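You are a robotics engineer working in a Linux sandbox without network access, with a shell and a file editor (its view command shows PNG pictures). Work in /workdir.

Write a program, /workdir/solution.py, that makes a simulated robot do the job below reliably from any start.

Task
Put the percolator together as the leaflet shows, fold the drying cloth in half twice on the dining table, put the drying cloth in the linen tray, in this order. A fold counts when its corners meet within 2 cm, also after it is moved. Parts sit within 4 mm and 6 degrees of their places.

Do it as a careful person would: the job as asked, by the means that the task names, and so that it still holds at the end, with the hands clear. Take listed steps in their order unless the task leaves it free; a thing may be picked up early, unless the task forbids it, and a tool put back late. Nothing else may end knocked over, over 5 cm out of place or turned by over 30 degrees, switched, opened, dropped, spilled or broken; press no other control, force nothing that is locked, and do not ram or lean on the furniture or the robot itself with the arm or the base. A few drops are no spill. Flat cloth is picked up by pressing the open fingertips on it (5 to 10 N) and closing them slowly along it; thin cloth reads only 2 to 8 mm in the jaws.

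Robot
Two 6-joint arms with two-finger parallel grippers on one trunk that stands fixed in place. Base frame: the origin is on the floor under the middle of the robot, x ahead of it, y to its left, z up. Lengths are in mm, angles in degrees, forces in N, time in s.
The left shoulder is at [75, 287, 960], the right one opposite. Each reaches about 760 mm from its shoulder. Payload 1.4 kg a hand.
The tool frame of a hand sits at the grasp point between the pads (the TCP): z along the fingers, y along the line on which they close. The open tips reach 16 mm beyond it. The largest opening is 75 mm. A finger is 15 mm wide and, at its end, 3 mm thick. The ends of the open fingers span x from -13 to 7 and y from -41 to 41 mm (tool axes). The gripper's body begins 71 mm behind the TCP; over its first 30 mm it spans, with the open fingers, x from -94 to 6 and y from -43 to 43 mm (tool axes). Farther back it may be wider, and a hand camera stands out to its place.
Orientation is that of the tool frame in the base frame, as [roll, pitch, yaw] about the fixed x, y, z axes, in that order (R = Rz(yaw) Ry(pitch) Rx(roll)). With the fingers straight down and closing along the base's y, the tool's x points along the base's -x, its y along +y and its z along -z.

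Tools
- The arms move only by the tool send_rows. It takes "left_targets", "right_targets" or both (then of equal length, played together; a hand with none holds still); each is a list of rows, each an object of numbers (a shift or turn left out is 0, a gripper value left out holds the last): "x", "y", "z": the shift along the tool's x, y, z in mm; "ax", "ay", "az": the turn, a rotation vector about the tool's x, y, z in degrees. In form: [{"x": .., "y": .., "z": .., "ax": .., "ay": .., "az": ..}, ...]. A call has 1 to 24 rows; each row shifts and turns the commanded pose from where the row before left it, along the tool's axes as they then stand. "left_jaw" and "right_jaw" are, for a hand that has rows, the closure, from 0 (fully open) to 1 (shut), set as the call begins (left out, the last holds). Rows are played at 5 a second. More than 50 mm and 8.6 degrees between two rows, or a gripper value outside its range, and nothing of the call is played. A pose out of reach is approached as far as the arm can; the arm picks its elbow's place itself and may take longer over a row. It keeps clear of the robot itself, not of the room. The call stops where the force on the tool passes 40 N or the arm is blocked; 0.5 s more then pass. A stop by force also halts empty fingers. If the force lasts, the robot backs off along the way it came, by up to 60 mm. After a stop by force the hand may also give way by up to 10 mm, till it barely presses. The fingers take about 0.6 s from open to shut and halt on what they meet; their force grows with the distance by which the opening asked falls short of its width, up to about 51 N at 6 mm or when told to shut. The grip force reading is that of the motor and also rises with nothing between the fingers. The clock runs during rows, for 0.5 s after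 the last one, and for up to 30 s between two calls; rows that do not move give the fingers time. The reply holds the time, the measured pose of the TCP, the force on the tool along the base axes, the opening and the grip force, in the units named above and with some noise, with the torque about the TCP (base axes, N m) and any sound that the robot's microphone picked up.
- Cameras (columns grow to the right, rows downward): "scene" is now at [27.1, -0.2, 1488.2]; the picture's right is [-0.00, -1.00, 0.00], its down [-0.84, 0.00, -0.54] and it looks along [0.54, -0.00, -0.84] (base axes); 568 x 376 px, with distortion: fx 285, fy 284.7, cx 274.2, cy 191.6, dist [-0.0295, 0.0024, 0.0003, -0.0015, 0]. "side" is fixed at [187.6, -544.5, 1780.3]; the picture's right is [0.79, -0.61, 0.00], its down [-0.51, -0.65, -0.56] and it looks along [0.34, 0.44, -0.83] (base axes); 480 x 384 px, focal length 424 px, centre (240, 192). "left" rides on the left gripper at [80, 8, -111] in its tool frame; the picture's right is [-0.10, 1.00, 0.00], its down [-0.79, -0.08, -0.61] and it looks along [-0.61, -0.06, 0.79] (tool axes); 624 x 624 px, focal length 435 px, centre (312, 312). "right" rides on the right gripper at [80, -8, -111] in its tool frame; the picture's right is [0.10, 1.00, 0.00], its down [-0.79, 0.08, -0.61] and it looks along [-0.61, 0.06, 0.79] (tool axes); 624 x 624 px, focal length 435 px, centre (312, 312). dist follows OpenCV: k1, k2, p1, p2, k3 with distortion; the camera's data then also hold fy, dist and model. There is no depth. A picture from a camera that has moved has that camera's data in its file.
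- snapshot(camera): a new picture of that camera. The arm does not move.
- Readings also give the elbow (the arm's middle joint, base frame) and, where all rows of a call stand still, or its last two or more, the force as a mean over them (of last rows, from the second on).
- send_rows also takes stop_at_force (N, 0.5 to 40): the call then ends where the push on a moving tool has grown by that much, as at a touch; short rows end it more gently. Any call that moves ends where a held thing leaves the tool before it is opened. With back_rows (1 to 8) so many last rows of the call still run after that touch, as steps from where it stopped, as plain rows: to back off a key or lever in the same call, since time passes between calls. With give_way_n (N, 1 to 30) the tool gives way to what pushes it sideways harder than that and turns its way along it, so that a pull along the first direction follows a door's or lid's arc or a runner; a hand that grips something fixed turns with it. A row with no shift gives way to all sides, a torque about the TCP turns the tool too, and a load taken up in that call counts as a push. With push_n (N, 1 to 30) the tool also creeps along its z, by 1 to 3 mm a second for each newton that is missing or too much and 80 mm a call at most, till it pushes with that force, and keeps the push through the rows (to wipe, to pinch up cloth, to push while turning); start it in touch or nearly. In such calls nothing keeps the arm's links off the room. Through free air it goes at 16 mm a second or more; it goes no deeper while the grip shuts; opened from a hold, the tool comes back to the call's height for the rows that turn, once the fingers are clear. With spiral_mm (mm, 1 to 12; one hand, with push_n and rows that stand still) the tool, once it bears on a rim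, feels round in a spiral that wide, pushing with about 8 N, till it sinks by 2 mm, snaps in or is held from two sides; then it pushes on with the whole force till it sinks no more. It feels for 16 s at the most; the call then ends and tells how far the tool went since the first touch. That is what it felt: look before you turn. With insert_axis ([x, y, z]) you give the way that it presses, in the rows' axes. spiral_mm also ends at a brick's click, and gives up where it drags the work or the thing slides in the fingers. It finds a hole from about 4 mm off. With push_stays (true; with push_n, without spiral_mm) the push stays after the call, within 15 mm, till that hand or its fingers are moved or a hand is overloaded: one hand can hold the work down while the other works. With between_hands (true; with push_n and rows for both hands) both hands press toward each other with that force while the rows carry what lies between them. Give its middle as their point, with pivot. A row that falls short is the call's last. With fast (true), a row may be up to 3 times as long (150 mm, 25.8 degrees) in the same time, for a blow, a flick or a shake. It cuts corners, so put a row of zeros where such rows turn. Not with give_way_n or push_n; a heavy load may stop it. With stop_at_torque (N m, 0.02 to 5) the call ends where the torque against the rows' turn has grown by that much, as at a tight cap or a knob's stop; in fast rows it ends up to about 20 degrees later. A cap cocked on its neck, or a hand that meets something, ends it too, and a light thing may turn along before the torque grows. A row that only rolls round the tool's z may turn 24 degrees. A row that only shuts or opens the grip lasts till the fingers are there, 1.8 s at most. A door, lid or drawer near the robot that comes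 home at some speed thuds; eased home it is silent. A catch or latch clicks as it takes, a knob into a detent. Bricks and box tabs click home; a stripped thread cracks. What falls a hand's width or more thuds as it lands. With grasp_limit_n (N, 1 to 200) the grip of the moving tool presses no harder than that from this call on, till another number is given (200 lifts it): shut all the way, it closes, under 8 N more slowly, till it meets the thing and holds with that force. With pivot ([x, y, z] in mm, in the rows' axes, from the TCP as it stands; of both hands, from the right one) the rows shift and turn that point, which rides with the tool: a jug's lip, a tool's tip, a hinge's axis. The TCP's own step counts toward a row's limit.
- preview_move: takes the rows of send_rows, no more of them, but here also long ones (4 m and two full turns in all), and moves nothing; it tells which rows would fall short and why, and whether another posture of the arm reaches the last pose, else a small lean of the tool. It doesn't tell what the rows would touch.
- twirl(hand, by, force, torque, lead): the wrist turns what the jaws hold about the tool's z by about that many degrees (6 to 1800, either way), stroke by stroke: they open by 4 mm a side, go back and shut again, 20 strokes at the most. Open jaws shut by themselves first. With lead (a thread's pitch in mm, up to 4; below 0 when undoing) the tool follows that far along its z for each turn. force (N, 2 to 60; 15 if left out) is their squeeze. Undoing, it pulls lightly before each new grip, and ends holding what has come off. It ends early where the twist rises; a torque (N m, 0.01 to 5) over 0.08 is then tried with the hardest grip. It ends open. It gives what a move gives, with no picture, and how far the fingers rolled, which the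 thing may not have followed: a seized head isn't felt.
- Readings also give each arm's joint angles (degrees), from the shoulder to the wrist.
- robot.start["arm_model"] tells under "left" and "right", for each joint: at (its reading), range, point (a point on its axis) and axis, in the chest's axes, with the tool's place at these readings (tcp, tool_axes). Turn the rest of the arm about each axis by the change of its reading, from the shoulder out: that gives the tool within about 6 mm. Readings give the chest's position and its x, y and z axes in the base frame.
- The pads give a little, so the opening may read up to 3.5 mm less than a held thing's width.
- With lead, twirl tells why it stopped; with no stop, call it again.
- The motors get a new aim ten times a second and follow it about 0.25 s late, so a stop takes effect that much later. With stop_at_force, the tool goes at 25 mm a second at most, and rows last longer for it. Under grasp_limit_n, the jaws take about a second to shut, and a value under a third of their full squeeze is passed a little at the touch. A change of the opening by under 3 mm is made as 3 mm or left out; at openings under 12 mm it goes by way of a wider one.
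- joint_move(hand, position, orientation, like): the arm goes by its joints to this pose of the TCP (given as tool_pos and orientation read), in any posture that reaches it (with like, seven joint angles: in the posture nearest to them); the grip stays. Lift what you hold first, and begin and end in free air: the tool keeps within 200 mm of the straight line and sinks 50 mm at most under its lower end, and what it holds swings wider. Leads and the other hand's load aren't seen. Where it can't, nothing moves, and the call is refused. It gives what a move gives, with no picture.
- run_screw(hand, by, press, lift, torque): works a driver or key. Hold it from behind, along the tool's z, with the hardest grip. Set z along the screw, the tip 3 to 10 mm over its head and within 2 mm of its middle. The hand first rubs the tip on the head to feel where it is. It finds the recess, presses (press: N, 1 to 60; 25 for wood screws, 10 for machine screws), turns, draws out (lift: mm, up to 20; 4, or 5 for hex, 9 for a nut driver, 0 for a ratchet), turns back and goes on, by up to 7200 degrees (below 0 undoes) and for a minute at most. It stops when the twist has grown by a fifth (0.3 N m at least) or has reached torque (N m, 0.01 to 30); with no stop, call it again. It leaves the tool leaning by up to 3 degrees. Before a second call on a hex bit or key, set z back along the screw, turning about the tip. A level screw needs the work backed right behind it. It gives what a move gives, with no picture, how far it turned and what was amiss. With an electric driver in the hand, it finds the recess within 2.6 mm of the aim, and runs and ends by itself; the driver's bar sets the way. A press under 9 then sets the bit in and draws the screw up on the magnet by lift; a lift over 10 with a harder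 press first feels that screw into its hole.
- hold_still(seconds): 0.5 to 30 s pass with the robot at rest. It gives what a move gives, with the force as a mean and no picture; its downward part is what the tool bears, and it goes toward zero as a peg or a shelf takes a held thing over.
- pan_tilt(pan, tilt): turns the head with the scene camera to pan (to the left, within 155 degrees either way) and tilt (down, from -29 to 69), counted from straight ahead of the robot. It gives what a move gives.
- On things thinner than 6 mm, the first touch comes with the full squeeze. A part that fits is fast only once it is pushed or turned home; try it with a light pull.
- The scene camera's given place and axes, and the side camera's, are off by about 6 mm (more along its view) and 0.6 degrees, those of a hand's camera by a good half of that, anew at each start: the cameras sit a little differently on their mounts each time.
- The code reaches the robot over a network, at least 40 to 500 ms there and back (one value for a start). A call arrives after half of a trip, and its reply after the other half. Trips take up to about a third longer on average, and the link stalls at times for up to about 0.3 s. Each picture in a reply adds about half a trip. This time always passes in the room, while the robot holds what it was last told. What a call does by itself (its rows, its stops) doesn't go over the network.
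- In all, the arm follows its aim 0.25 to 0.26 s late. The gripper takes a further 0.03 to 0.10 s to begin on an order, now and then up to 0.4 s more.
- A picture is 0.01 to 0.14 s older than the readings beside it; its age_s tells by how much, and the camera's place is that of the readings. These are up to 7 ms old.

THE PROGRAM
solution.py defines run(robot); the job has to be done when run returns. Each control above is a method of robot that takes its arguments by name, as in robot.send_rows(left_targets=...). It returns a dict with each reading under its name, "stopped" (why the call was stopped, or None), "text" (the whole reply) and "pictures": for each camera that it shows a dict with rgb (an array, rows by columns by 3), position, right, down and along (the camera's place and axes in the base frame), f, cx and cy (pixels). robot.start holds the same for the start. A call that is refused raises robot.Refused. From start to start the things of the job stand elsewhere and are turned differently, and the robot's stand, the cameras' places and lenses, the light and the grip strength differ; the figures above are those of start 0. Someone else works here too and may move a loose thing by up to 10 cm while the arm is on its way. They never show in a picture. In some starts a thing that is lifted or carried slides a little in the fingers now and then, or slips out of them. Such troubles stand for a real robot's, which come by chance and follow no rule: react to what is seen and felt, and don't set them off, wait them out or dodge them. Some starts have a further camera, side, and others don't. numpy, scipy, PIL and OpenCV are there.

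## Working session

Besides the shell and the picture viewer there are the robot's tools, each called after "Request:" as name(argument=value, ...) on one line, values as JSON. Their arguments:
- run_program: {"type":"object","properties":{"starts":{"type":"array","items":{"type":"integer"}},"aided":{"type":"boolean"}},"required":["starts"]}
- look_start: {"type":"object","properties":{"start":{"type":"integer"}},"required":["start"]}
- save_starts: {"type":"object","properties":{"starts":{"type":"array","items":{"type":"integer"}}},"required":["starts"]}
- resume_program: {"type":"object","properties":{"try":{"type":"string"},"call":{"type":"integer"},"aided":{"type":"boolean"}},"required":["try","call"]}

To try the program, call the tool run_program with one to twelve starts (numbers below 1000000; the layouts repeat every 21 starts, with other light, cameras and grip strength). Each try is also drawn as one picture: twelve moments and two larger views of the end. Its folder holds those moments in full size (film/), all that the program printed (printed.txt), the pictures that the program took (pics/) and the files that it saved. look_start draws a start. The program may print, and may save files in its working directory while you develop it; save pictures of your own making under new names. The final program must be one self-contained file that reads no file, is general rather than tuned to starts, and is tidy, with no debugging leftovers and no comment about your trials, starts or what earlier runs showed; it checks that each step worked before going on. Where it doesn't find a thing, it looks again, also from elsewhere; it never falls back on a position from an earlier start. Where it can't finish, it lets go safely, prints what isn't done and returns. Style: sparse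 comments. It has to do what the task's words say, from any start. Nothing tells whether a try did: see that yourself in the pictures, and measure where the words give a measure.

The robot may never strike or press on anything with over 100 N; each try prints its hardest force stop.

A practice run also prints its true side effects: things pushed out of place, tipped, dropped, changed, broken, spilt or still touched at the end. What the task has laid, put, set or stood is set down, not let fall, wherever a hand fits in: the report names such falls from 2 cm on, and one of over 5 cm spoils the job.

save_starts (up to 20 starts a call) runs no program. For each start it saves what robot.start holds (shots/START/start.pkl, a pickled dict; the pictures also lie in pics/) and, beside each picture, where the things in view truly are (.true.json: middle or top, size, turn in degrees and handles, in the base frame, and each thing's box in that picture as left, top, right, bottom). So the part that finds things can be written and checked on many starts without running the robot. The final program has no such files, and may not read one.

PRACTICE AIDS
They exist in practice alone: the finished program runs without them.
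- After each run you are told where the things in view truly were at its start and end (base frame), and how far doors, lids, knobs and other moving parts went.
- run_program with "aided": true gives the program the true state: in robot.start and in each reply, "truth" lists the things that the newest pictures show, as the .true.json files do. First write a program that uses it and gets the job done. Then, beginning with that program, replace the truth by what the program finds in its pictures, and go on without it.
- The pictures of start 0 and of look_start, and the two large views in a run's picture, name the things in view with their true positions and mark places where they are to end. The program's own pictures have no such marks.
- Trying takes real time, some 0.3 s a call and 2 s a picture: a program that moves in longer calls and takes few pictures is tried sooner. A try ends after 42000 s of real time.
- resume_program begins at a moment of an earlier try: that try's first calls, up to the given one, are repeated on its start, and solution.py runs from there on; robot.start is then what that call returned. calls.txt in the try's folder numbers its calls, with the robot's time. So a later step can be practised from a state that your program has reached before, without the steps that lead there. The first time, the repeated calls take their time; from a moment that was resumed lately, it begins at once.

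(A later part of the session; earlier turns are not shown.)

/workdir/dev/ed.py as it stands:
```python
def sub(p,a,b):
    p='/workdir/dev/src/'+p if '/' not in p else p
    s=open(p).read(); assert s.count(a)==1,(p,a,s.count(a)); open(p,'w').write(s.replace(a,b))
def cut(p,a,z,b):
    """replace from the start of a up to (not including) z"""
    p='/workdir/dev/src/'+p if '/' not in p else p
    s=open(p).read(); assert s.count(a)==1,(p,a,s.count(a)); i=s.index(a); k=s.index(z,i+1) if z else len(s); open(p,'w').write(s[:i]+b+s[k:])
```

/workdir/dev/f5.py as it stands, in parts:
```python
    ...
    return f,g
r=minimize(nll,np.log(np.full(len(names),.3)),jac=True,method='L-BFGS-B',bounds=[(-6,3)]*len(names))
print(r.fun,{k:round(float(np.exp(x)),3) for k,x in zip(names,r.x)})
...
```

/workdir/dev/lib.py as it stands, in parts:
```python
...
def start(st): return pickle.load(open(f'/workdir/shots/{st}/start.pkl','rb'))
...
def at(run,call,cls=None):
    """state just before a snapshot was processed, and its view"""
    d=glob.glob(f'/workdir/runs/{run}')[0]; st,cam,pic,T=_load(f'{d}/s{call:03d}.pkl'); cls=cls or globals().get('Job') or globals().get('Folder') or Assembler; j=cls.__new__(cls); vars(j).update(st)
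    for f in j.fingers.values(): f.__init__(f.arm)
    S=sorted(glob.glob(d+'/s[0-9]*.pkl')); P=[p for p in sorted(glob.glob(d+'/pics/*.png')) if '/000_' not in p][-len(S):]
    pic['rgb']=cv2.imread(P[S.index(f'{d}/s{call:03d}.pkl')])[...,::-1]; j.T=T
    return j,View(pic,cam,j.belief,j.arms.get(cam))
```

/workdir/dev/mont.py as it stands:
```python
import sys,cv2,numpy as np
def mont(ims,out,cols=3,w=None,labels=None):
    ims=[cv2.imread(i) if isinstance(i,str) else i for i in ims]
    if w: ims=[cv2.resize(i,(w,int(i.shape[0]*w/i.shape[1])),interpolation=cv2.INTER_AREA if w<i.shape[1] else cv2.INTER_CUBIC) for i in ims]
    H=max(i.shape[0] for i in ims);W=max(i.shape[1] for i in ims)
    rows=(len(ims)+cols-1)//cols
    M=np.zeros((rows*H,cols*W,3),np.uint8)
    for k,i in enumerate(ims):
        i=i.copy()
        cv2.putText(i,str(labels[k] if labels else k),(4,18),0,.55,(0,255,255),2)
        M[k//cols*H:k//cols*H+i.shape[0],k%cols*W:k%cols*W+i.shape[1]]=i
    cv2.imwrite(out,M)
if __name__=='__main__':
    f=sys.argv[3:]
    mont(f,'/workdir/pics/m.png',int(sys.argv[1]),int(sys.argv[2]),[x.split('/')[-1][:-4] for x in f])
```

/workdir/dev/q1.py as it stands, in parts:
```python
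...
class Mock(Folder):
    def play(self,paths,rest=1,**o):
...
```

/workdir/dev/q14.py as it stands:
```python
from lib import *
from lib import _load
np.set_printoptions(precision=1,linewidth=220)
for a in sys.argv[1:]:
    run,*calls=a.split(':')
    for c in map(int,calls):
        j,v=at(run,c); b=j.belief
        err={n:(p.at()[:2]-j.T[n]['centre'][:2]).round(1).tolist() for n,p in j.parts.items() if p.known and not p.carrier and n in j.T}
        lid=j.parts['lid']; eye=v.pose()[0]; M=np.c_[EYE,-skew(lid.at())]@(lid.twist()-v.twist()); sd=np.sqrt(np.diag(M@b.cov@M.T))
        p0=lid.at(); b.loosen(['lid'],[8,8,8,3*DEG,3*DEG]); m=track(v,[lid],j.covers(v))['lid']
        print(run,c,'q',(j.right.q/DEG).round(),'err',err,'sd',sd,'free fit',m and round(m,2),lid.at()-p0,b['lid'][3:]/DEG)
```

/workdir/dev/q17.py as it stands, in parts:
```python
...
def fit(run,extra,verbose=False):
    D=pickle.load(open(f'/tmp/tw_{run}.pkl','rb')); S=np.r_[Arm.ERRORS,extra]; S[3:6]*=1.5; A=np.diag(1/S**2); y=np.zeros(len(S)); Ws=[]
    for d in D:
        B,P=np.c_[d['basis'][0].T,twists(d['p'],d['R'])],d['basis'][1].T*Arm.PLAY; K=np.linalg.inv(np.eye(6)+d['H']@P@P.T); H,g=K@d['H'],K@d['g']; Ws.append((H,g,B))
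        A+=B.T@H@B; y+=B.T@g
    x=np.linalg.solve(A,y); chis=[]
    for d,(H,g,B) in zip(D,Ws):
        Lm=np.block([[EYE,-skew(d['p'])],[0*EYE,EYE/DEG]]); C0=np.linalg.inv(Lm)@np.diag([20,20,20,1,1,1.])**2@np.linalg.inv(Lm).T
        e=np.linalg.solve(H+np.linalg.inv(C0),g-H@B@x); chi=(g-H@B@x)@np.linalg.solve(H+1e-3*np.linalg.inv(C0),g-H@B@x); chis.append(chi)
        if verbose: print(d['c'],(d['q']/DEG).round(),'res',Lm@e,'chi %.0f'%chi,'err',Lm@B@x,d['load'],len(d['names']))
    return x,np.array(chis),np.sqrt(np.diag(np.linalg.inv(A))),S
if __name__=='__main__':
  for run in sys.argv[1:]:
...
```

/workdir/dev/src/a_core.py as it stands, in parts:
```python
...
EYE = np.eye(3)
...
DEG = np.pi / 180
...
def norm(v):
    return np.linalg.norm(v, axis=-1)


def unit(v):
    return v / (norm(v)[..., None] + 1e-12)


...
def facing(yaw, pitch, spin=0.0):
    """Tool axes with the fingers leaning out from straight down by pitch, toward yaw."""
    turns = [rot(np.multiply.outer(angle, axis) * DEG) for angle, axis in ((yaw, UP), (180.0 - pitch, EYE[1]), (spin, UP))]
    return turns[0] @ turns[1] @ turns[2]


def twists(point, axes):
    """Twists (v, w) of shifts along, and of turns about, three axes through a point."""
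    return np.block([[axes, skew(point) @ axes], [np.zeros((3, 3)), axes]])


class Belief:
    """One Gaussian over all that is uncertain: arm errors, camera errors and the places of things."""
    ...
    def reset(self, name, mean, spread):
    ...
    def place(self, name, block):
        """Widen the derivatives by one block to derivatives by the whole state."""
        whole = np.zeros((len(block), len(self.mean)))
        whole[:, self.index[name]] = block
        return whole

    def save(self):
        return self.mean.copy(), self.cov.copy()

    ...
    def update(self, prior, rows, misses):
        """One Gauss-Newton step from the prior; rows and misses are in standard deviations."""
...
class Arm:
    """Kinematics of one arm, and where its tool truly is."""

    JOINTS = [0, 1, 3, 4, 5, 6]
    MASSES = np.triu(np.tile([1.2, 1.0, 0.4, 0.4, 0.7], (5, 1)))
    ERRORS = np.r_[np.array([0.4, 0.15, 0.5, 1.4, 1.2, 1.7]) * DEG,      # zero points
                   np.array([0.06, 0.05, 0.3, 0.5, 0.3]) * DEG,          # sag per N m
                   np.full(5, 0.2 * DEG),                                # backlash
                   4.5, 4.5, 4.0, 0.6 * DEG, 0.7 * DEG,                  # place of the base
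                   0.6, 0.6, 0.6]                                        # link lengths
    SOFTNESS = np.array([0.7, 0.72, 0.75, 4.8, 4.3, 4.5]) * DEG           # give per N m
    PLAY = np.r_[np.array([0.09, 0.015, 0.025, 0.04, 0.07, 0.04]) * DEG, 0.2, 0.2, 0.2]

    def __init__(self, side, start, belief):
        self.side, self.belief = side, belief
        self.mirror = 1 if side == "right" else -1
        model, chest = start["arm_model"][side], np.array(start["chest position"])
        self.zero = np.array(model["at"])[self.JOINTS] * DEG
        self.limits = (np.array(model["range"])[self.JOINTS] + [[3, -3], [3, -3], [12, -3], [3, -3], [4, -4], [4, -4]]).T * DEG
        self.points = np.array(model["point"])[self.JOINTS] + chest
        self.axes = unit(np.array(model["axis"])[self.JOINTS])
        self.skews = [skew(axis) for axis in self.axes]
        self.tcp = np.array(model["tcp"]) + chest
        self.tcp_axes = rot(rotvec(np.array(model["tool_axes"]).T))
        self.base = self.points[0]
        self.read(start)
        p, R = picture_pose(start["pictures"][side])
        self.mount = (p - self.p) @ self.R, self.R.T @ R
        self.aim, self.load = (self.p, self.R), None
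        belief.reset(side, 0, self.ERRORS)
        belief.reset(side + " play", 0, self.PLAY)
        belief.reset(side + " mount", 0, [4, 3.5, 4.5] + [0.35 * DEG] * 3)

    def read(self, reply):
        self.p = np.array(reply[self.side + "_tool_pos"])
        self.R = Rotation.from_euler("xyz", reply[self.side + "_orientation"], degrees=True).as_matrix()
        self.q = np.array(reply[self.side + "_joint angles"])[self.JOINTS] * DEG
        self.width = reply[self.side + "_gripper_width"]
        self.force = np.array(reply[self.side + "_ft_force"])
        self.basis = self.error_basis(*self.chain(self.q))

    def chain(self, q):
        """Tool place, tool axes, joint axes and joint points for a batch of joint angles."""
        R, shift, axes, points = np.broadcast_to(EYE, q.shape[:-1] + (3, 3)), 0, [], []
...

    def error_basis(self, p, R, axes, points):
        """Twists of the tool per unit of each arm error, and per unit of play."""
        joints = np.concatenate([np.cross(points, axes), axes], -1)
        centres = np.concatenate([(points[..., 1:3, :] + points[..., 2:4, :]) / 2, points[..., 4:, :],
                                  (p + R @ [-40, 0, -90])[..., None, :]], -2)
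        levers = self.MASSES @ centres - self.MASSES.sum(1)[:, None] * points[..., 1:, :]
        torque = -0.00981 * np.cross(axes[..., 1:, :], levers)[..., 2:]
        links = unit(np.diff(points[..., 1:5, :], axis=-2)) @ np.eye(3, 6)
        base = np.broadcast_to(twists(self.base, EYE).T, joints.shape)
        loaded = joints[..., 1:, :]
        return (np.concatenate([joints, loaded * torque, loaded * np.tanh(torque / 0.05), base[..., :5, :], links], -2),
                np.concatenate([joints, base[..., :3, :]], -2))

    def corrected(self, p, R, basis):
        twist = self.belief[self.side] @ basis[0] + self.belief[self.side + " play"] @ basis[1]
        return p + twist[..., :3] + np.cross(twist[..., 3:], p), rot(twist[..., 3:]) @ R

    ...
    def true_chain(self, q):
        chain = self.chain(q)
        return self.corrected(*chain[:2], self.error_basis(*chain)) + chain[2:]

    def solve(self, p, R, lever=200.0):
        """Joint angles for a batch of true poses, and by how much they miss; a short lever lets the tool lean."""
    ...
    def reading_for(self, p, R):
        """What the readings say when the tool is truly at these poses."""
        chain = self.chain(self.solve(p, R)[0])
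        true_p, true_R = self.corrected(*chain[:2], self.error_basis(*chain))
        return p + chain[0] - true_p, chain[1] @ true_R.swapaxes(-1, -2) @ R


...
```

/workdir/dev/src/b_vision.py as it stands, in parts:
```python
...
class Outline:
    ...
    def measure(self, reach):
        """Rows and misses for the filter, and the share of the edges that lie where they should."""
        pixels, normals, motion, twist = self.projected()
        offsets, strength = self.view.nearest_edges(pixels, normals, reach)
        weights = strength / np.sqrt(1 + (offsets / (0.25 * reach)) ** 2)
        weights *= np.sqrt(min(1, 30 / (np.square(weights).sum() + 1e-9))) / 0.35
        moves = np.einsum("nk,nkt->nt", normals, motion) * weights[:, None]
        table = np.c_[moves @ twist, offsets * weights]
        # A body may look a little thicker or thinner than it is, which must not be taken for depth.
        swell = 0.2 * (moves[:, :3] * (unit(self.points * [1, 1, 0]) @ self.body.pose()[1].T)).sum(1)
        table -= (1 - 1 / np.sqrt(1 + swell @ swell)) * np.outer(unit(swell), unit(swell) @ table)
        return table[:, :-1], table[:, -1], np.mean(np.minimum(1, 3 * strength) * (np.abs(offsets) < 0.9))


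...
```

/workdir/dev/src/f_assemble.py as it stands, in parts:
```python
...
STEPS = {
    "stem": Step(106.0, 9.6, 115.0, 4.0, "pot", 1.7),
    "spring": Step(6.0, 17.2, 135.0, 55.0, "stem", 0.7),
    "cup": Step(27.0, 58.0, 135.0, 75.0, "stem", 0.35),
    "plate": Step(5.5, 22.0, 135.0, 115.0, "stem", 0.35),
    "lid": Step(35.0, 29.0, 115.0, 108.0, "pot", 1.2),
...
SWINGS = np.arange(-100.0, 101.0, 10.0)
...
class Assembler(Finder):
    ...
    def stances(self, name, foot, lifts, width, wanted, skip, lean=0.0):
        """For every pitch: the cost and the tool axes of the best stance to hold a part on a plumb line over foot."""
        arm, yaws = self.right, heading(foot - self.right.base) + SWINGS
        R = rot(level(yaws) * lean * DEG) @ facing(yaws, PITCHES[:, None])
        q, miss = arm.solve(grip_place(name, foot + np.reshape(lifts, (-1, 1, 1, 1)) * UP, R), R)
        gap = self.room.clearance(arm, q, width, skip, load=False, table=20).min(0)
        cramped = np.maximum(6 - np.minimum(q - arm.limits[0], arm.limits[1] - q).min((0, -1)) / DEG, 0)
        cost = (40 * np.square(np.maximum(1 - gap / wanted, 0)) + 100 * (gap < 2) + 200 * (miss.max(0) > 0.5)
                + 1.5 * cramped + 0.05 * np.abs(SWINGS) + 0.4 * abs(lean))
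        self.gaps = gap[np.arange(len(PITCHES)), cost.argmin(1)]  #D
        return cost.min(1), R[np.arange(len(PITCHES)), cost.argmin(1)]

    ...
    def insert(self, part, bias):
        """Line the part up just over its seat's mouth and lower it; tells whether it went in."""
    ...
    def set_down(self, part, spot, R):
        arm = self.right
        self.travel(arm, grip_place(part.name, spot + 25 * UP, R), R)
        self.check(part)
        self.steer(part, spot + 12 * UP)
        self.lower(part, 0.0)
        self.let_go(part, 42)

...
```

```bash
cd /workdir/dev && python3 - <<'EOF'
from q17 import *
for run in '103_start114 103_start100 103_start101 103_start102 103_start103 103_start118 103_start120'.split():
    print(run); import io,contextlib
    s=io.StringIO()
    with contextlib.redirect_stdout(s): x,chis,sd,S=fit(run,[3,3,3]+[1e-6]*3,True)
    L=s.getvalue().splitlines()
    for k in sorted(np.argsort(-chis)[:7]): print('  ',L[k])
EOF
```

```text
103_start114
   19 [  9.  23.  86.  62.  85. -44.] res [ 3.1  0.7  0.1 -0.2  0.2 -0.1] chi 78 err [-3.4 -2.  -1.1  1.5  1.7  3.1] None 3
   21 [  3. -14. 126.  56.  92.   2.] res [-0.8  1.4 -0.5 -0.4  0.3 -0.3] chi 47 err [-1.6  1.3  1.1  1.6  1.6  3.2] None 4
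   117 [  0.  80.  16.  58.  72. -36.] res [-4.1  1.1 -3.7 -0.1  0.7  0. ] chi 212 err [-5.8 -3.  -5.2  0.6  1.1  3.4] None 1
   124 [  1.  74.  20.  60.  72. -36.] res [-2.4  4.2 -1.7 -0.1  0.3  0. ] chi 65 err [-5.6 -2.9 -5.2  0.6  1.1  3.4] None 1
   126 [  1.  74.  21.  59.  72. -36.] res [-2.3  5.2 -2.  -0.1  0.3  0. ] chi 84 err [-5.5 -2.8 -5.1  0.6  1.1  3.4] None 1
   128 [  0.  79.  18.  58.  72. -37.] res [-3.2  5.2 -2.4 -0.1  0.3  0. ] chi 121 err [-5.7 -2.9 -5.   0.7  1.1  3.3] None 1
   229 [-9. 52. 65. 51. 92.  3.] res [-0.9  0.1  1.7  0.  -0.1  0. ] chi 43 err [-1.6  0.9 -2.1  2.1  1.7  3.3] None 1
103_start100
   76 [-3. 71. 44. 39. 85. 51.] res [-0.8  1.   1.4  0.4  0.5  0.3] chi 42 err [-2.3  1.6  0.9 -0.8 -1.1  1. ] None 2
   81 [-3. 69. 44. 42. 84. 51.] res [-2.3  2.3  0.4 -0.5  0.   0. ] chi 39 err [-2.3  1.5  0.9 -0.8 -1.1  1. ] spring 1
   145 [  7.  19. 127.  26.  86. -18.] res [-1.2  0.2 -0.1 -0.4 -0.9  0. ] chi 42 err [-0.3  0.2  0.8 -0.3 -1.4  1.3] plate 2
   180 [  0.   7. 131. -13.  90.   1.] res [-1.8  0.8 -1.1 -0.2 -0.7 -0. ] chi 71 err [-2.9  0.1  3.  -1.2 -1.   0.5] lid 1
   190 [  1.   7. 131. -13.  90.   1.] res [-2.3 -0.  -1.1 -0.1 -1.4 -0. ] chi 148 err [-2.9  0.1  3.  -1.2 -1.   0.5] lid 1
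   216 [-11.  19. 128.  26.  95.  30.] res [-0.   0.3  2.   0.2  0.2 -0.2] chi 44 err [-1.2  0.4  0.7 -0.6 -1.   1.3] None 2
   239 [ 0. 39. 64. 67. 90.  2.] res [-1.7  0.1 -0.2 -0.3 -0.5 -0. ] chi 76 err [-1.8  0.1  0.4 -0.5 -1.2  1.3] knob 1
103_start101
   19 [-15.   1. 113.  53.  87.   0.] res [-2.3  0.6 -0.9  0.1  0.1 -0.1] chi 44 err [-1.   2.8 -1.9 -1.8  4.3  1.3] None 5
   56 [  9.  77.  17.  63.  84. -47.] res [-6.6  7.7 -5.6 -1.   1.2 -0. ] chi 437 err [-9.2 -2.  -9.5 -3.5  3.5  0.7] None 1
   63 [ 12.  64.  54.  33.  92. -57.] res [ 3.7  4.4 -0.6 -0.2  0.4  0. ] chi 70 err [ -6.8  -3.4 -10.3  -3.9   3.5   0.2] None 1
   137 [ 14.  12. 150. -16.  94.  13.] res [ 1.2 -1.   1.5 -0.2  0.1 -0. ] chi 47 err [ -0.6  -4.6 -10.6  -4.    3.5   0. ] None 3
   167 [-9. 67. 34. 51. 87.  1.] res [-4.3  4.3 -0.7  0.1  0.4 -0. ] chi 144 err [ -6.8   7.  -12.   -2.2   4.6   0.4] None 1
   187 [ 6. 21. 96. 33. 88.  1.] res [ 1.2 -0.  -4.1  0.   0.9  0. ] chi 277 err [-2.1 -1.1 -8.5 -3.4  3.6  0.4] lid 1
   203 [ -3.  11. 134.  21.  89.  12.] res [-13.8  -5.9   4.2   0.3  -0.5  -0. ] chi 47 err [-1.1  0.1 -3.5 -2.7  4.   1.3] knob 1
103_start102
   64 [ 11.  24. 114.  33.  88.   3.] res [ 1.  -0.2  0.4 -0.   0.8 -0.3] chi 22 err [-0.2  0.8  1.  -2.  -1.9  3.3] None 2
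   176 [ -5.   9. 115.  27.  88.   3.] res [ 0.5  0.2 -3.8  0.1  0.5  0. ] chi 218 err [-1.6 -0.2  2.5 -3.1 -0.9  2.3] lid 1
   186 [-24.  15. 139.  18.  92.  22.] res [ 0.7 -0.1  0.6  0.1  0.7  0.3] chi 31 err [-3.8 -0.8  0.4 -2.3 -0.2  3.3] None 2
   192 [-5. 25. 79. 67. 88.  3.] res [-0.5 -1.5 -2.1  0.1 -0.3 -0. ] chi 66 err [-1.5 -0.3  0.8 -2.3 -1.3  3.3] knob 1
   194 [-4. 26. 82. 63. 88.  4.] res [ 0.6  0.3 -4.6  0.   0.1  0. ] chi 109 err [-1.4 -0.2  0.8 -2.3 -1.3  3.3] knob 1
   196 [-5. 26. 84. 62. 88.  3.] res [-0.   0.2 -2.3  0.1 -0.1 -0. ] chi 57 err [-1.4 -0.2  0.8 -2.3 -1.3  3.3] knob 1
   198 [-5. 27. 82. 64. 88.  3.] res [-0.1 -0.4 -1.6  0.2 -0.2 -0. ] chi 28 err [-1.4 -0.2  0.7 -2.2 -1.3  3.3] knob 1
103_start103
   89 [-5. 30. 67. 58. 91.  3.] res [ 1.4  1.3  3.  -0.   0.7 -0.1] chi 116 err [-2.  -0.2 -2.9 -0.2  1.   2. ] stem 3
   93 [-5. 30. 67. 58. 91.  3.] res [-0.1 -3.1  4.1  0.5  0.5  0.1] chi 241 err [-2.  -0.3 -2.9 -0.2  1.   2. ] stem 3
   115 [11. 65. 43. 46. 90.  3.] res [ 4.2  1.5 -3.6 -0.5  1.2  0. ] chi 86 err [-1.5 -2.3 -3.2 -0.8  1.   2. ] None 1
   241 [-5. 26. 91. 32. 91.  3.] res [ 0.8 -0.3 -3.8  0.   0.8  0. ] chi 131 err [-2.  -0.1 -2.7 -0.4  1.1  1.9] lid 1
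   257 [-5. 41. 54. 69. 91.  3.] res [ 1.3 -2.  -3.4  0.3  0.7  0. ] chi 51 err [-1.8 -0.2 -2.3  0.1  1.   2. ] knob 1
   267 [-6. 38. 63. 61. 89.  3.] res [ 1.7 -0.5 -3.7  0.   0.8  0. ] chi 52 err [-1.9 -0.1 -2.3  0.   1.   2. ] knob 1
   285 [-7. 40. 61. 64. 86.  2.] res [ 1.8 -0.2 -3.9  0.2  1.   0. ] chi 69 err [-1.8 -0.1 -2.3  0.1  0.9  2. ] knob 1
103_start118
   61 [-3. 69. 39. 59. 95. 23.] res [-2.3  0.1  2.2  0.   0.7  0.5] chi 60 err [-2.9  0.6 -0.3 -0.4 -1.4  3.7] None 2
   126 [  2.   8. 158.  -8. 118.  50.] res [ 1.  -0.2  0.5  0.2  0.1  0.1] chi 16 err [-2.3  1.6  2.8 -0.5 -0.2  3.3] None 3
   149 [-14.  74.  25.  42.  90.   4.] res [ 3.4  3.8 -2.3 -0.  -0.   0. ] chi 114 err [-3.6 -1.   1.4 -2.2 -1.   3.1] None 1
   184 [-30.  20. 127.  25.  90.   4.] res [ 1.5  0.5 -0.2 -0.   1.  -0.1] chi 28 err [-2.6 -3.   1.  -0.9 -1.6  3.7] None 2
   196 [-10.  28.  80.  64.  90.   4.] res [ 0.3  0.7 -2.1  0.  -0.   0. ] chi 31 err [-2.2 -1.   0.8 -0.4 -1.9  3.7] knob 1
   200 [-10.  28.  80.  64.  90.   4.] res [ 0.1  0.5 -3.1 -0.2 -0.1  0. ] chi 100 err [-2.2 -1.1  0.8 -0.4 -1.8  3.7] knob 1
   204 [-10.  28.  82.  62.  90.   4.] res [ 0.6  0.1 -1.8 -0.   0.1  0. ] chi 15 err [-2.1 -1.   0.9 -0.4 -1.8  3.7] knob 1
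103_start120
   66 [-7. 53. 47. 54. 91. -0.] res [-0.7 -0.7 -1.  -0.2 -0.5 -0. ] chi 23 err [-2.1  1.2 -4.2  1.   1.7 -0.2] stem 1
   101 [  6.   8. 140.  21.  87. -18.] res [3.3 0.2 1.3 0.2 1.2 0. ] chi 21 err [-2.2 -0.6 -0.6  0.5  1.6 -0.5] spring 1
   188 [-21.  60.  45.  53.  91.  -0.] res [ 0.7  1.  -1.2 -0.1 -0.3 -0. ] chi 34 err [-1.6  3.3 -3.5  1.5  1.3 -0.3] None 1
   213 [ -8.  15. 103.  40.  91.   0.] res [-0.8  0.2  0.7 -0.  -0.5  0. ] chi 22 err [-2.3  1.9 -2.   1.   1.5 -0.3] lid 1
   215 [ -8.  15. 103.  40.  91.   0.] res [-1.2  0.3  2.5 -0.  -0.6  0. ] chi 28 err [-2.3  2.  -2.   1.   1.5 -0.3] lid 1
   217 [ -8.  15. 103.  40.  91.   0.] res [-1.2  0.3  2.2 -0.  -0.5  0. ] chi 25 err [-2.3  1.9 -2.   1.   1.5 -0.3] lid 1
   227 [-28.  17. 137.  15.  93.   9.] res [0.  0.5 1.1 0.9 0.2 0.1] chi 31 err [-0.5  5.6 -0.5  1.6  0.9 -0.4] None 2
```

```bash
cd /workdir/dev && cat > q18.py <<'EOF'
from lib import *
import pickle
from scipy.optimize import minimize
np.set_printoptions(precision=1,linewidth=220)
RUNS=[f[8:-4] for f in sorted(glob.glob('/tmp/tw_*.pkl'))]
def tw(point,axis): return np.r_[np.cross(point,axis),axis]
def blocks(arm,d):
    p,R,A,P=arm.chain(d['q']); B0=d['basis'][0].T; q=d['q']; J=B0[:,:6]; B={}
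    for k in range(6): B[f'z{k}']=J[:,k:k+1]*DEG
    for k in range(5): B[f'g{k+1}']=B0[:,6+k:7+k]*DEG
    B['bl']=B0[:,11:16]*DEG; B['wt']=B0[:,16:19]; B['wr']=B0[:,19:21]*DEG; B['len']=B0[:,21:24]
    T=twists(d['p'],d['R']); B['tt']=T[:,:3]; B['tr']=T[:,3:]*DEG
    for k in (1,2,3):
        u=unit(P[k+1]-P[k]); B[f'roll{k}']=tw(P[k],u)[:,None]*DEG; B[f'bend{k}']=tw(P[k],np.cross(A[k],u))[:,None]*DEG
    B['lat']=np.r_[A[1],0,0,0][:,None]; B['rad']=np.r_[np.cross(A[1],A[0]),0,0,0][:,None]
    B['tilt0']=np.c_[tw(P[1],np.cross(A[1],A[0]))]*DEG
    for k in range(6): B[f'gain{k}']=J[:,k:k+1]*DEG*(q[k]-np.array([0,30,90,45,90,0])[k]*DEG)
    for k in (3,4,5): B[f'tcp{k}']=tw(d['p'],A[k])[:,None]*DEG
    B['wrt']=twists(d['p'],EYE)[:,3:]*DEG
    x=(d['p']-[450,-280,850])/100
    B['lin']=np.vstack([np.kron(EYE,x),np.zeros((3,9))])
    B['q2']=np.vstack([np.kron(EYE,[(q[2]/DEG-90)**2/3600]),np.zeros((3,3))])
    return B
def load(run):
    D=pickle.load(open(f'/tmp/tw_{run}.pkl','rb')); j,v=at(run,15); out=[]
    for d in D:
        if d['load'] and len(d['names'])<2: continue
        if out and norm(d['q']-out[-1]['q'])<2.5*DEG: continue
        w,V=np.linalg.eigh(d['H']*np.outer(*[[1,1,1,1/300,1/300,1/300]]*2)); keep=w>1e-9*w.max()
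        Lh=(V[:,keep]*np.sqrt(w[keep])).T/np.array([1,1,1,1/300,1/300,1/300]); d['L']=Lh; d['y']=np.linalg.lstsq(Lh.T,d['g'],rcond=None)[0]; d['B']=blocks(j.right,d); out.append(d)
    return out
from scipy.linalg import block_diag,cho_factor,cho_solve
DATA={r:load(r) for r in RUNS}
def evidence(keys,show=False,start=None):
    PRE=[]
    for r,D in DATA.items():
        G=[(b:=np.vstack([d['L']@d['B'][k] for d in D]))@b.T for k in keys]
        G+=[block_diag(*[(b:=d['L']@d['basis'][1].T*Arm.PLAY)@b.T for d in D]),np.eye(len(G[0]))]
        PRE.append((np.array(G),np.hstack([d['y'] for d in D])))
    def nll(l):
        v=np.exp(2*l); f=0; g=0
        for G,e in PRE:
            cf=cho_factor(np.tensordot(v,G,1)); Ki=cho_solve(cf,np.eye(len(e))); a=Ki@e
            f+=.5*e@a+np.log(np.diag(cf[0])).sum(); g=g+v*np.tensordot(G,Ki-np.outer(a,a),2)
        return f,g
    r=minimize(nll,np.log([(start or {}).get(k,.5) for k in keys+['play','n']]),jac=True,method='L-BFGS-B',bounds=[(-6,3.5)]*(len(keys)+2),options=dict(maxiter=60))
    S=dict(zip(keys+['play','n'],np.exp(r.x)))
    if show:
        for (run,D),(G,e) in zip(DATA.items(),PRE):
            a=np.linalg.solve(np.tensordot(np.exp(2*r.x),G,1),e)
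            print(run[4:],' '.join(f"{k}{(S[k]**2*np.vstack([d['L']@d['B'][k] for d in D]).T@a).round(1)}" for k in keys if S[k]>0.1).replace('  ',' '))
    return r.fun,S
BASE=[f'z{k}' for k in range(6)]+[f'g{k}' for k in range(1,6)]+['bl','wt','wr','len']
if __name__=='__main__':
    print({r:len(D) for r,D in DATA.items()})
    f0,S0=evidence(BASE); print(round(f0),{k:round(v,2) for k,v in S0.items()})
    for add in (['tt'],['tr'],['roll1'],['roll2'],['roll3'],['bend1'],['bend2'],['bend3'],['lat'],['rad'],['tilt0'],[f'gain{k}' for k in range(6)],['tcp3','tcp4','tcp5'],['wrt'],['lin'],['q2']):
        f,S=evidence(BASE+add,start=S0); print(add,round(f-f0),{k:round(S[k],2) for k in add+['play','n']},flush=True)
EOF
time OMP_NUM_THREADS=2 python3 q18.py
```

```text
Traceback (most recent call last):
  File "/workdir/dev/q18.py", line 33, in <module>
    DATA={r:load(r) for r in RUNS}
            ~~~~^^^
  File "/workdir/dev/q18.py", line 25, in load
    D=pickle.load(open(f'/tmp/tw_{run}.pkl','rb')); j,v=at(run,15); out=[]
                                                        ~~^^^^^^^^
  File "/workdir/dev/lib.py", line 22, in at
    d=glob.glob(f'/workdir/runs/{run}')[0]; st,cam,pic,T=_load(f'{d}/s{call:03d}.pkl'); cls=cls or globals().get('Job') or globals().get('Folder') or Assembler; j=cls.__new__(cls); vars(j).update(st)
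                                                         ~~~~~^^^^^^^^^^^^^^^^^^^^^^^^
  File "/workdir/dev/src/a_debug.py", line 38, in _load
    return U(open(path,'rb')).load()  #D
             ~~~~^^^^^^^^^^^
FileNotFoundError: [Errno 2] No such file or directory: '/workdir/runs/103_start100/s015.pkl'

real	0m0.716s
user	0m0.797s
sys	0m0.075s
```

```bash
cd /workdir/dev && sed -i "s/j,v=at(run,15); out=\[\]/j,v=at(run,D[0]['c']); out=[]/" q18.py && time OMP_NUM_THREADS=2 python3 q18.py
```

```text
{'103_start100': 51, '103_start101': 48, '103_start102': 46, '103_start103': 67, '103_start114': 52, '103_start118': 48, '103_start120': 47, '103_start90': 59}
4569 {'z0': 0.43, 'z1': 1.23, 'z2': 0.68, 'z3': 2.55, 'z4': 1.71, 'z5': 2.17, 'g1': 0.07, 'g2': 0.12, 'g3': 0.35, 'g4': 0.67, 'g5': 0.61, 'bl': 0.14, 'wt': 6.94, 'wr': 0.4, 'len': 2.89, 'play': 1.62, 'n': 2.22}
['tt'] -191 {'tt': 3.13, 'play': 1.43, 'n': 2.06}
['tr'] -166 {'tr': 1.45, 'play': 1.47, 'n': 2.01}
['roll1'] -16 {'roll1': 0.1, 'play': 1.62, 'n': 2.16}
['roll2'] 0 {'roll2': 0.0, 'play': 1.62, 'n': 2.22}
['roll3'] -42 {'roll3': 1.14, 'play': 1.54, 'n': 2.21}
['bend1'] -19 {'bend1': 0.14, 'play': 1.6, 'n': 2.19}
['bend2'] -1 {'bend2': 0.08, 'play': 1.61, 'n': 2.22}
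['bend3'] -58 {'bend3': 2.11, 'play': 1.51, 'n': 2.2}
['lat'] -19 {'lat': 1.36, 'play': 1.6, 'n': 2.19}
['rad'] -5 {'rad': 2.6, 'play': 1.56, 'n': 2.26}
['tilt0'] -3 {'tilt0': 0.22, 'play': 1.61, 'n': 2.22}
['gain0', 'gain1', 'gain2', 'gain3', 'gain4', 'gain5'] -190 {'gain0': 0.15, 'gain1': 1.42, 'gain2': 0.58, 'gain3': 0.79, 'gain4': 0.17, 'gain5': 0.22, 'play': 1.18, 'n': 2.25}
['tcp3', 'tcp4', 'tcp5'] -247 {'tcp3': 1.32, 'tcp4': 1.86, 'tcp5': 4.7, 'play': 1.31, 'n': 2.06}
['wrt'] -101 {'wrt': 0.75, 'play': 1.5, 'n': 2.09}
['lin'] -296 {'lin': 2.18, 'play': 1.28, 'n': 1.84}
['q2'] -504 {'q2': 3.04, 'play': 1.13, 'n': 1.94}
real	2m38.350s
user	5m11.375s
sys	0m0.376s
```

```bash
cd /workdir/dev && cat > q19.py <<'EOF'
from q18 import *
f0,S0=evidence(BASE+['tcp3','tcp4','tcp5','tt','tr','q2'],True); print(round(f0),{k:round(v,2) for k,v in S0.items()})
EOF
time OMP_NUM_THREADS=2 python3 q19.py | sed -E 's/\[ +/[/g; s/  +/ /g'
```

```text
start100 z0[0.1] z1[0.2] z2[-0.1] z3[-1.4] z4[0.1] z5[-0.5] g3[0.2] g4[0.1] g5[0.] wt[-5. 0.6 -1.6] wr[0.1 -0.4] len[0.3 -0.8 -0.8] tcp3[0.] tcp4[-0.1] tcp5[-0.7] tt[1.8 -0.6 -0.6] tr[0.3 0.3 -0. ] q2[0.9 0.5 -0.1]
start101 z0[1.] z1[0.3] z2[-0.9] z3[5.3] z4[4.4] z5[0.5] g3[0.4] g4[-1.1] g5[-0.] wt[17.4 3.5 -2.3] wr[0.4 -0.4] len[-2.1 -1.4 -0.5] tcp3[-0.6] tcp4[-1.9] tcp5[-1.5] tt[-1.6 2. 1.1] tr[0.6 -0.4 -0. ] q2[-4.9 0.8 -1.2]
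start102 z0[0.5] z1[0.1] z2[0.2] z3[-1.2] z4[1.6] z5[-1.5] g3[0.3] g4[0.6] g5[-0.] wt[-5.2 4.2 0.7] wr[0.2 -0.6] len[0.1 0.1 0.2] tcp3[-0.] tcp4[0.4] tcp5[-1.6] tt[0.4 -1.6 0. ] tr[-0.1 -0.1 -0.1] q2[-0.1 -0.8 0.5]
start103 z0[-0.] z1[0.5] z2[0.3] z3[1.] z4[-0.4] z5[-0.8] g3[0.] g4[-0.2] g5[0.] wt[5.4 -0.6 -3.2] wr[0. -1.] len[0.5 -0.3 -0.8] tcp3[-0.4] tcp4[0.1] tcp5[-1.2] tt[0.3 -0.5 -0.9] tr[-0.1 0.4 -0. ] q2[0.1 0.1 0. ]
start114 z0[-0.4] z1[0.2] z2[0.2] z3[1.3] z4[-1.3] z5[-0.4] g3[0.3] g4[0.9] g5[-0.] wt[7.5 -2.7 -1.2] wr[-0. -0.6] len[0.3 -1.2 0.2] tcp3[0.] tcp4[-0.9] tcp5[-2.6] tt[-0.5 1.4 -0.8] tr[-0.2 0.1 -0.1] q2[-3.5 1.2 -1.9]
start118 z0[0.1] z1[0.2] z2[-0.3] z3[-1.2] z4[-0.] z5[-1.] g3[0.2] g4[1.2] g5[0.] wt[-8.7 0.3 1.5] wr[0. -0.4] len[0.5 -0.1 -0.2] tcp3[-0.5] tcp4[-0.7] tcp5[-2.5] tt[-1.1 -0.2 1.4] tr[0.4 -0.1 -0.1] q2[0.3 1.3 -0.5]
start120 z0[-0.2] z1[-0.2] z2[0.2] z3[1.3] z4[-1.1] z5[-0.] g3[0.3] g4[0.9] g5[0.] wt[6.5 -0.3 -0.8] wr[-0. -0.3] len[0.4 -0. 0.5] tcp3[0.2] tcp4[0.3] tcp5[0.4] tt[2. -0.4 -0.3] tr[0.1 -0.1 0. ] q2[-0.2 -1.2 0.1]
start90 z0[-0.7] z1[-0.5] z2[0.2] z3[-3.3] z4[-2.4] z5[0.] g3[0.3] g4[0.7] g5[0.1] wt[-19.7 -0.9 9. ] wr[0.1 -0.3] len[2.8 1.6 3.7] tcp3[-1.4] tcp4[0.8] tcp5[-0.1] tt[1. 0.3 2.5] tr[-0.3 -0.5 -0. ] q2[8.2 -4.8 -6.1]
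3911 {'z0': 0.49, 'z1': 0.37, 'z2': 0.41, 'z3': 2.48, 'z4': 1.98, 'z5': 1.15, 'g1': 0.04, 'g2': 0.03, 'g3': 0.27, 'g4': 1.06, 'g5': 0.54, 'bl': 0.02, 'wt': 6.78, 'wr': 0.4, 'len': 1.41, 'tcp3': 0.65, 'tcp4': 0.9, 'tcp5': 1.83, 'tt': 1.44, 'tr': 0.34, 'q2': 2.75, 'play': 1.03, 'n': 1.78}
real	0m11.493s
user	0m20.638s
sys	0m0.304s
```

```bash
cd /workdir/dev && cat > q19.py <<'EOF'
from q18 import *
W=np.eye(6,3)
for r,D in DATA.items():
    j,v=at(r,D[0]['c']); arm=j.right
    for d in D:
        q=d['q']/DEG; B=d['B']; p=d['p']; reach=norm(p-arm.points[1]); P=arm.chain(d['q'])[3]
        B['e15']=W*np.exp((30-q[2])/15); B['e30']=W*np.exp((30-q[2])/30); B['hinge']=W*max(0,(70-q[2])/40); B['hinge2']=W*max(0,(80-q[2])/50)**2
        B['reach']=W*max(0,(reach-400)/200)**2; B['fold']=W*max(0,(q[2]-100)/50)**2; B['sh']=W*max(0,(q[1]-30)/40)**2
        B['j3']=d['basis'][0].T[:,:3]*DEG*np.exp((30-q[2])/30)
        # compensated wrist zeros
        B['c3']=B['z3']+np.c_[[4.1,0,0,0,0,0]]; B['c4']=B['z4']+np.c_[[0,1.3,0,0,0,0]]+0.27*B['z0']
        B['c3f']=B['c3']-np.c_[[4.1,0,0,0,0,0]]*0.35*max(0,(80-q[2])/50)**2
K=['z0','z1','z2','c3','c4','z5','g1','g2','g3','g4','g5','bl','wt','wr','len','tcp3','tcp4','tt']
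f0,S0=evidence(K); print(round(f0),{k:round(v,2) for k,v in S0.items()})
for add in (['q2'],['e15'],['e30'],['hinge'],['hinge2'],['reach'],['sh'],['j3'],['hinge2','fold'],['hinge2','lin'],['hinge2','tr'],['hinge2','wrt']):
    f,S=evidence(K+add,start=S0); print(add,round(f-f0),{k:round(S[k],2) for k in add+['play','n']},flush=True)
EOF
time OMP_NUM_THREADS=2 python3 q19.py | sed -E 's/\[ +/[/g; s/  +/ /g'
```

```text
4274 {'z0': 0.24, 'z1': 0.71, 'z2': 0.61, 'c3': 2.65, 'c4': 2.62, 'z5': 2.2, 'g1': 0.05, 'g2': 0.11, 'g3': 0.38, 'g4': 0.97, 'g5': 0.53, 'bl': 0.08, 'wt': 2.16, 'wr': 0.42, 'len': 2.99, 'tcp3': 0.59, 'tcp4': 1.72, 'tt': 2.65, 'play': 1.28, 'n': 2.07}
['q2'] -380 {'q2': 2.72, 'play': 1.01, 'n': 1.85}
['e15'] -603 {'e15': 3.81, 'play': 0.98, 'n': 1.65}
['e30'] -523 {'e30': 5.16, 'play': 0.97, 'n': 1.72}
['hinge'] -446 {'hinge': 3.57, 'play': 0.97, 'n': 1.84}
['hinge2'] -600 {'hinge2': 3.94, 'play': 0.93, 'n': 1.71}
['reach'] -336 {'reach': 4.26, 'play': 1.11, 'n': 1.82}
['sh'] -435 {'sh': 4.09, 'play': 1.07, 'n': 1.73}
['j3'] -352 {'j3': 1.05, 'play': 0.95, 'n': 1.92}
['hinge2', 'fold'] -601 {'hinge2': 3.96, 'fold': 0.42, 'play': 0.93, 'n': 1.7}
['hinge2', 'lin'] -623 {'hinge2': 3.92, 'lin': 0.31, 'play': 0.91, 'n': 1.67}
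['hinge2', 'tr'] -618 {'hinge2': 3.97, 'tr': 0.27, 'play': 0.95, 'n': 1.66}
['hinge2', 'wrt'] -608 {'hinge2': 3.93, 'wrt': 0.16, 'play': 0.94, 'n': 1.68}
real	2m9.359s
user	4m14.943s
sys	0m0.455s
```

```bash
cd /workdir/dev && python3 q14.py 103_start114:187:189:191:198:200:202 2>&1 | sed -E "s/err \{.*\} sd/sd/" | cut -c1-260; python3 -c "
import sys; sys.path.insert(0,'.')
from mont import mont; import cv2
mont([cv2.imread(f'../runs/103_start114/v{c}.jpg')[::-1,::-1] for c in (187,191)],'/workdir/pics/m.png',2,624,['187','191'])"
```

```text
103_start114 187 q [-9. 49. 64. 54. 92.  3.] sd [1.8 1.9 0.3] free fit 0.75 [ 2.1 -5.1  0.3] [-0.   0.3]
103_start114 189 q [-9. 52. 65. 50. 92.  2.] sd [1.6 1.9 0.3] free fit 0.52 [-0.6 -1.3  0.4] [-0.1  0.2]
103_start114 191 q [-9. 53. 66. 48. 92.  2.] sd [1.6 1.9 0.3] free fit 0.63 [-0.2  0.4 -0.3] [-0.   0.1]
103_start114 198 q [-9. 50. 62. 55. 92.  3.] sd [1.9 2.1 0.3] free fit 0.75 [-0.2  0.1 -0.1] [-0.1  0.3]
103_start114 200 q [-9. 52. 64. 50. 92.  3.] sd [1.6 1.9 0.3] free fit 0.5 [-0.5  0.5  0.3] [-0.1  0.2]
103_start114 202 q [-9. 53. 66. 48. 92.  3.] sd [1.6 1.9 0.3] free fit 0.48 [0. 0. 0.] [-0.  0.]
```

View /workdir/pics/m.png

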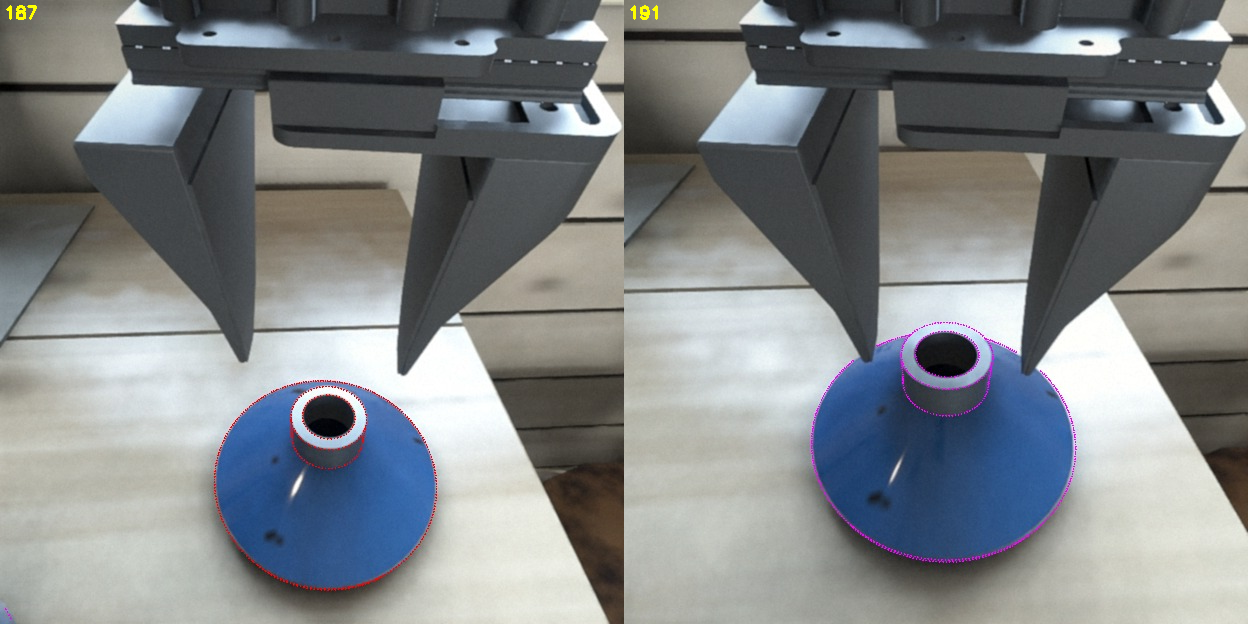

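```bash
cd /workdir/dev && cat > q19.py <<'EOF'
from q18 import *
W=np.eye(6,3)
for r,D in DATA.items():
    for d in D:
        q=d['q']/DEG; B=d['B']
        B['hinge2']=W*max(0,(80-q[2])/50)**2;  B['hinge3']=W*max(0,(90-q[2])/60)**3; B['e20']=W*np.exp((30-q[2])/20)
        B['c3']=B['z3']+np.c_[[4.1,0,0,0,0,0]]; B['c4']=B['z4']+np.c_[[0,1.3,0,0,0,0]]+0.27*B['z0']
K=['z0','z1','z2','c3','c4','z5','g1','g2','g3','g4','g5','bl','wt','wr','len']
f0,S0=evidence(K+['hinge2']); print(round(f0),{k:round(v,2) for k,v in S0.items()})
for add in (['hinge3'],['e20'],['hinge2','tt'],['hinge2','tr'],['hinge2','tt','tr'],['hinge2','tcp3','tcp4']):
    f,S=evidence(K+add,start=S0); print(add,round(f-f0),{k:round(v,2) for k,v in S.items()},flush=True)
EOF
time OMP_NUM_THREADS=2 python3 q19.py | sed -E "s/'//g; s/: /:/g"
```

```text
3751 {z0:0.13, z1:0.39, z2:0.31, c3:2.49, c4:1.68, z5:2.19, g1:0.04, g2:0.03, g3:0.21, g4:0.89, g5:0.53, bl:0.08, wt:1.65, wr:0.43, len:1.18, hinge2:4.11, play:0.98, n:1.77}
[hinge3] -49 {z0:0.11, z1:0.35, z2:0.31, c3:2.52, c4:1.69, z5:2.2, g1:0.04, g2:0.03, g3:0.23, g4:0.89, g5:0.54, bl:0.08, wt:1.77, wr:0.43, len:1.12, hinge3:4.07, play:0.98, n:1.71}
[e20] -16 {z0:0.12, z1:0.43, z2:0.3, c3:2.45, c4:1.67, z5:2.19, g1:0.04, g2:0.03, g3:0.23, g4:0.88, g5:33.12, bl:0.09, wt:1.88, wr:0.43, len:1.34, e20:4.43, play:1.02, n:1.69}
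[hinge2, tt] -74 {z0:0.09, z1:0.3, z2:0.31, c3:2.45, c4:1.7, z5:2.24, g1:0.04, g2:0.03, g3:0.27, g4:0.93, g5:0.55, bl:0.0, wt:1.79, wr:0.42, len:0.72, hinge2:3.97, tt:1.42, play:0.93, n:1.71}
[hinge2, tr] -65 {z0:0.1, z1:0.25, z2:0.22, c3:2.37, c4:1.5, z5:1.77, g1:0.04, g2:0.03, g3:0.24, g4:0.82, g5:0.62, bl:0.17, wt:2.04, wr:0.41, len:0.96, hinge2:4.04, tr:0.57, play:0.97, n:1.66}
[hinge2, tt, tr] -94 {z0:0.09, z1:0.3, z2:0.29, c3:2.41, c4:1.55, z5:2.21, g1:0.04, g2:0.03, g3:0.27, g4:0.95, g5:0.56, bl:0.0, wt:1.95, wr:0.41, len:0.74, hinge2:3.98, tt:1.22, tr:0.27, play:0.95, n:1.66}
[hinge2, tcp3, tcp4] -42 {z0:0.13, z1:0.28, z2:0.28, c3:2.33, c4:1.69, z5:2.19, g1:0.04, g2:0.03, g3:0.25, g4:0.86, g5:0.53, bl:0.09, wt:1.95, wr:0.42, len:0.77, hinge2:4.0, tcp3:0.52, tcp4:0.2, play:0.96, n:1.72}
real	1m0.045s
user	1m58.134s
sys	0m0.292s
```

```bash
cd /workdir/dev && cp -r src src_103 && python3 - <<'EOF'
from ed import *
cut('a_core.py','    ERRORS = np.r_[','    SOFTNESS','''    ERRORS = np.r_[np.array([0.6, 0.3, 0.35, 3.2, 2.2, 2.2]) * DEG,      # zero points
                   np.array([0.05, 0.04, 0.27, 0.9, 0.5]) * DEG,         # sag per N m
                   np.full(5, 0.15 * DEG),                               # backlash
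                   14, 6, 3.5, 0.4 * DEG, 0.6 * DEG,                     # place of the base
                   0.8, 0.8, 0.8,                                        # link lengths
                   4, 4, 4,                                              # drift as the elbow straightens
                   1.2, 1.2, 1.2, np.full(3, 0.3 * DEG)]                 # seat of the hand
''')
sub('a_core.py','''        belief.reset(side + " mount", 0, [4, 3.5, 4.5] + [0.35 * DEG] * 3)
''','''        belief.reset(side + " mount", 0, [4, 3.5, 4.5] + [0.35 * DEG] * 3)
        # Over the middle of the table, the readings are off by degrees but only by a few millimetres.
        for offset in ([330, 0, 830], [440, 110, 830], [440, -110, 830]):
            chain, (basis, _) = self.errors(self.solve(self.base * [1, 1, 0] + offset, facing(0, 5))[0])
            belief.update(belief.save(), belief.place(side, (basis[:, :3] + np.cross(basis[:, 3:], chain[0])).T / 4), np.zeros(3))
        self.first_doubt = belief.cov[belief.index[side], belief.index[side]].copy()

    def doubt(self):
        """Trust what has been learned about this arm a little less."""
        block = self.belief.index[self.side]
        self.belief.cov[block, block] += 0.1 * self.first_doubt
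''')
sub('a_core.py','self.basis = self.error_basis(*self.chain(self.q))','self.basis = self.errors(self.q)[1]')
cut('a_core.py','    def error_basis(','        joints = np.conc','''    def errors(self, q):
        """The chain at these joint angles, and the tool's twists per unit of each arm error and of play."""
        p, R, axes, points = chain = self.chain(q)
''')
cut('a_core.py','        loaded = joints[..., 1:, :]','    def corrected','''        drift = np.eye(3, 6) * np.maximum(1.5 - q[..., 2, None, None] / (60 * DEG), 0) ** 3
        loaded, tool = joints[..., 1:, :], R.swapaxes(-1, -2)
        seat = [tool @ np.eye(3, 6), np.concatenate([np.cross(p[..., None, :], tool), tool], -1)]
        return chain, (np.concatenate([joints, loaded * torque, loaded * np.tanh(torque / 0.05), base[..., :5, :], links, drift, *seat], -2),
                       np.concatenate([joints, base[..., :3, :]], -2))

''')
sub('a_core.py','''        chain = self.chain(q)
        return self.corrected(*chain[:2], self.error_basis(*chain)) + chain[2:]''','''        chain, basis = self.errors(q)
        return self.corrected(*chain[:2], basis) + chain[2:]''')
sub('a_core.py','''        chain = self.chain(self.solve(p, R)[0])
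        true_p, true_R = self.corrected(*chain[:2], self.error_basis(*chain))''','''        chain, basis = self.errors(self.solve(p, R)[0])
        true_p, true_R = self.corrected(*chain[:2], basis)''')
sub('b_vision.py','''        return table[:, :-1], table[:, -1], np.mean(np.minimum(1, 3 * strength) * (np.abs(offsets) < 0.9))''',
'''        allowed = np.clip(0.012 * np.ptp(pixels, axis=0).max() / 2, 0.9, 1.6) if isinstance(self.body, Part) else 0.9
        return table[:, :-1], table[:, -1], np.mean(np.minimum(1, 3 * strength) * (np.abs(offsets) < allowed))''')
sub('f_assemble.py','''        arm = self.right
        if arm.load and arm.width < STEPS[part.name].width - 6:''','''        arm = self.right
        arm.doubt()
        if arm.load and arm.width < STEPS[part.name].width - 6:''')
sub('f_assemble.py','''+ 1.5 * cramped + 0.05 * np.abs(SWINGS)''','''+ 1.5 * cramped + 0.2 * np.maximum(45 - q[..., 2].min(0) / DEG, 0) + 0.05 * np.abs(SWINGS)''')
EOF
python3 - <<'EOF'
import sys; sys.path.insert(0,'/workdir/dev')
from lib import *
np.set_printoptions(precision=2,linewidth=220)
s=start(3); b=Belief()
for side in ('right','left'):
    a=Arm(side,s,b); C=a.first_doubt; sd=np.sqrt(np.diag(C)); print(sd[:6]/DEG, sd[16:19]); print('corr',C[3,16]/C[3,3]*DEG,C[4,17]/C[4,4]*DEG,C[4,0]/C[4,4])
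    for off,R in (([380,0,830],facing(0,5)),([600,-80,830],facing(-10,30)),([380,200,780],facing(90,0)),([380,0,800],facing(80,63))):
        chain,(B,_)=a.errors(a.solve(a.base*[1,1,0]+np.array(off)*[1,a.mirror,1],R)[0]); M=(B[:,:3]+np.cross(B[:,3:],chain[0])).T; print(off,np.sqrt(np.diag(M@C@M.T)))
EOF
```

```text
[0.52 0.29 0.34 1.84 1.66 2.16] [7.85 4.56 3.07]
corr 3.8232526804556577 1.4983100901692314 0.13212153229232595
[380, 0, 830] [2.33 2.26 2.12]
[600, -80, 830] [5.3  5.5  6.77]
[380, 200, 780] [3.95 5.17 2.85]
[380, 0, 800] [4.61 3.85 4.44]
[0.52 0.29 0.34 1.84 1.66 2.16] [7.85 4.56 3.07]
corr 3.8215572368065462 -1.4982786405491282 0.13211786634490588
[380, 0, 830] [2.33 2.26 2.12]
[600, -80, 830] [8.33 8.47 9.26]
[380, 200, 780] [4.06 4.34 2.99]
[380, 0, 800] [4.61 3.85 4.44]
```

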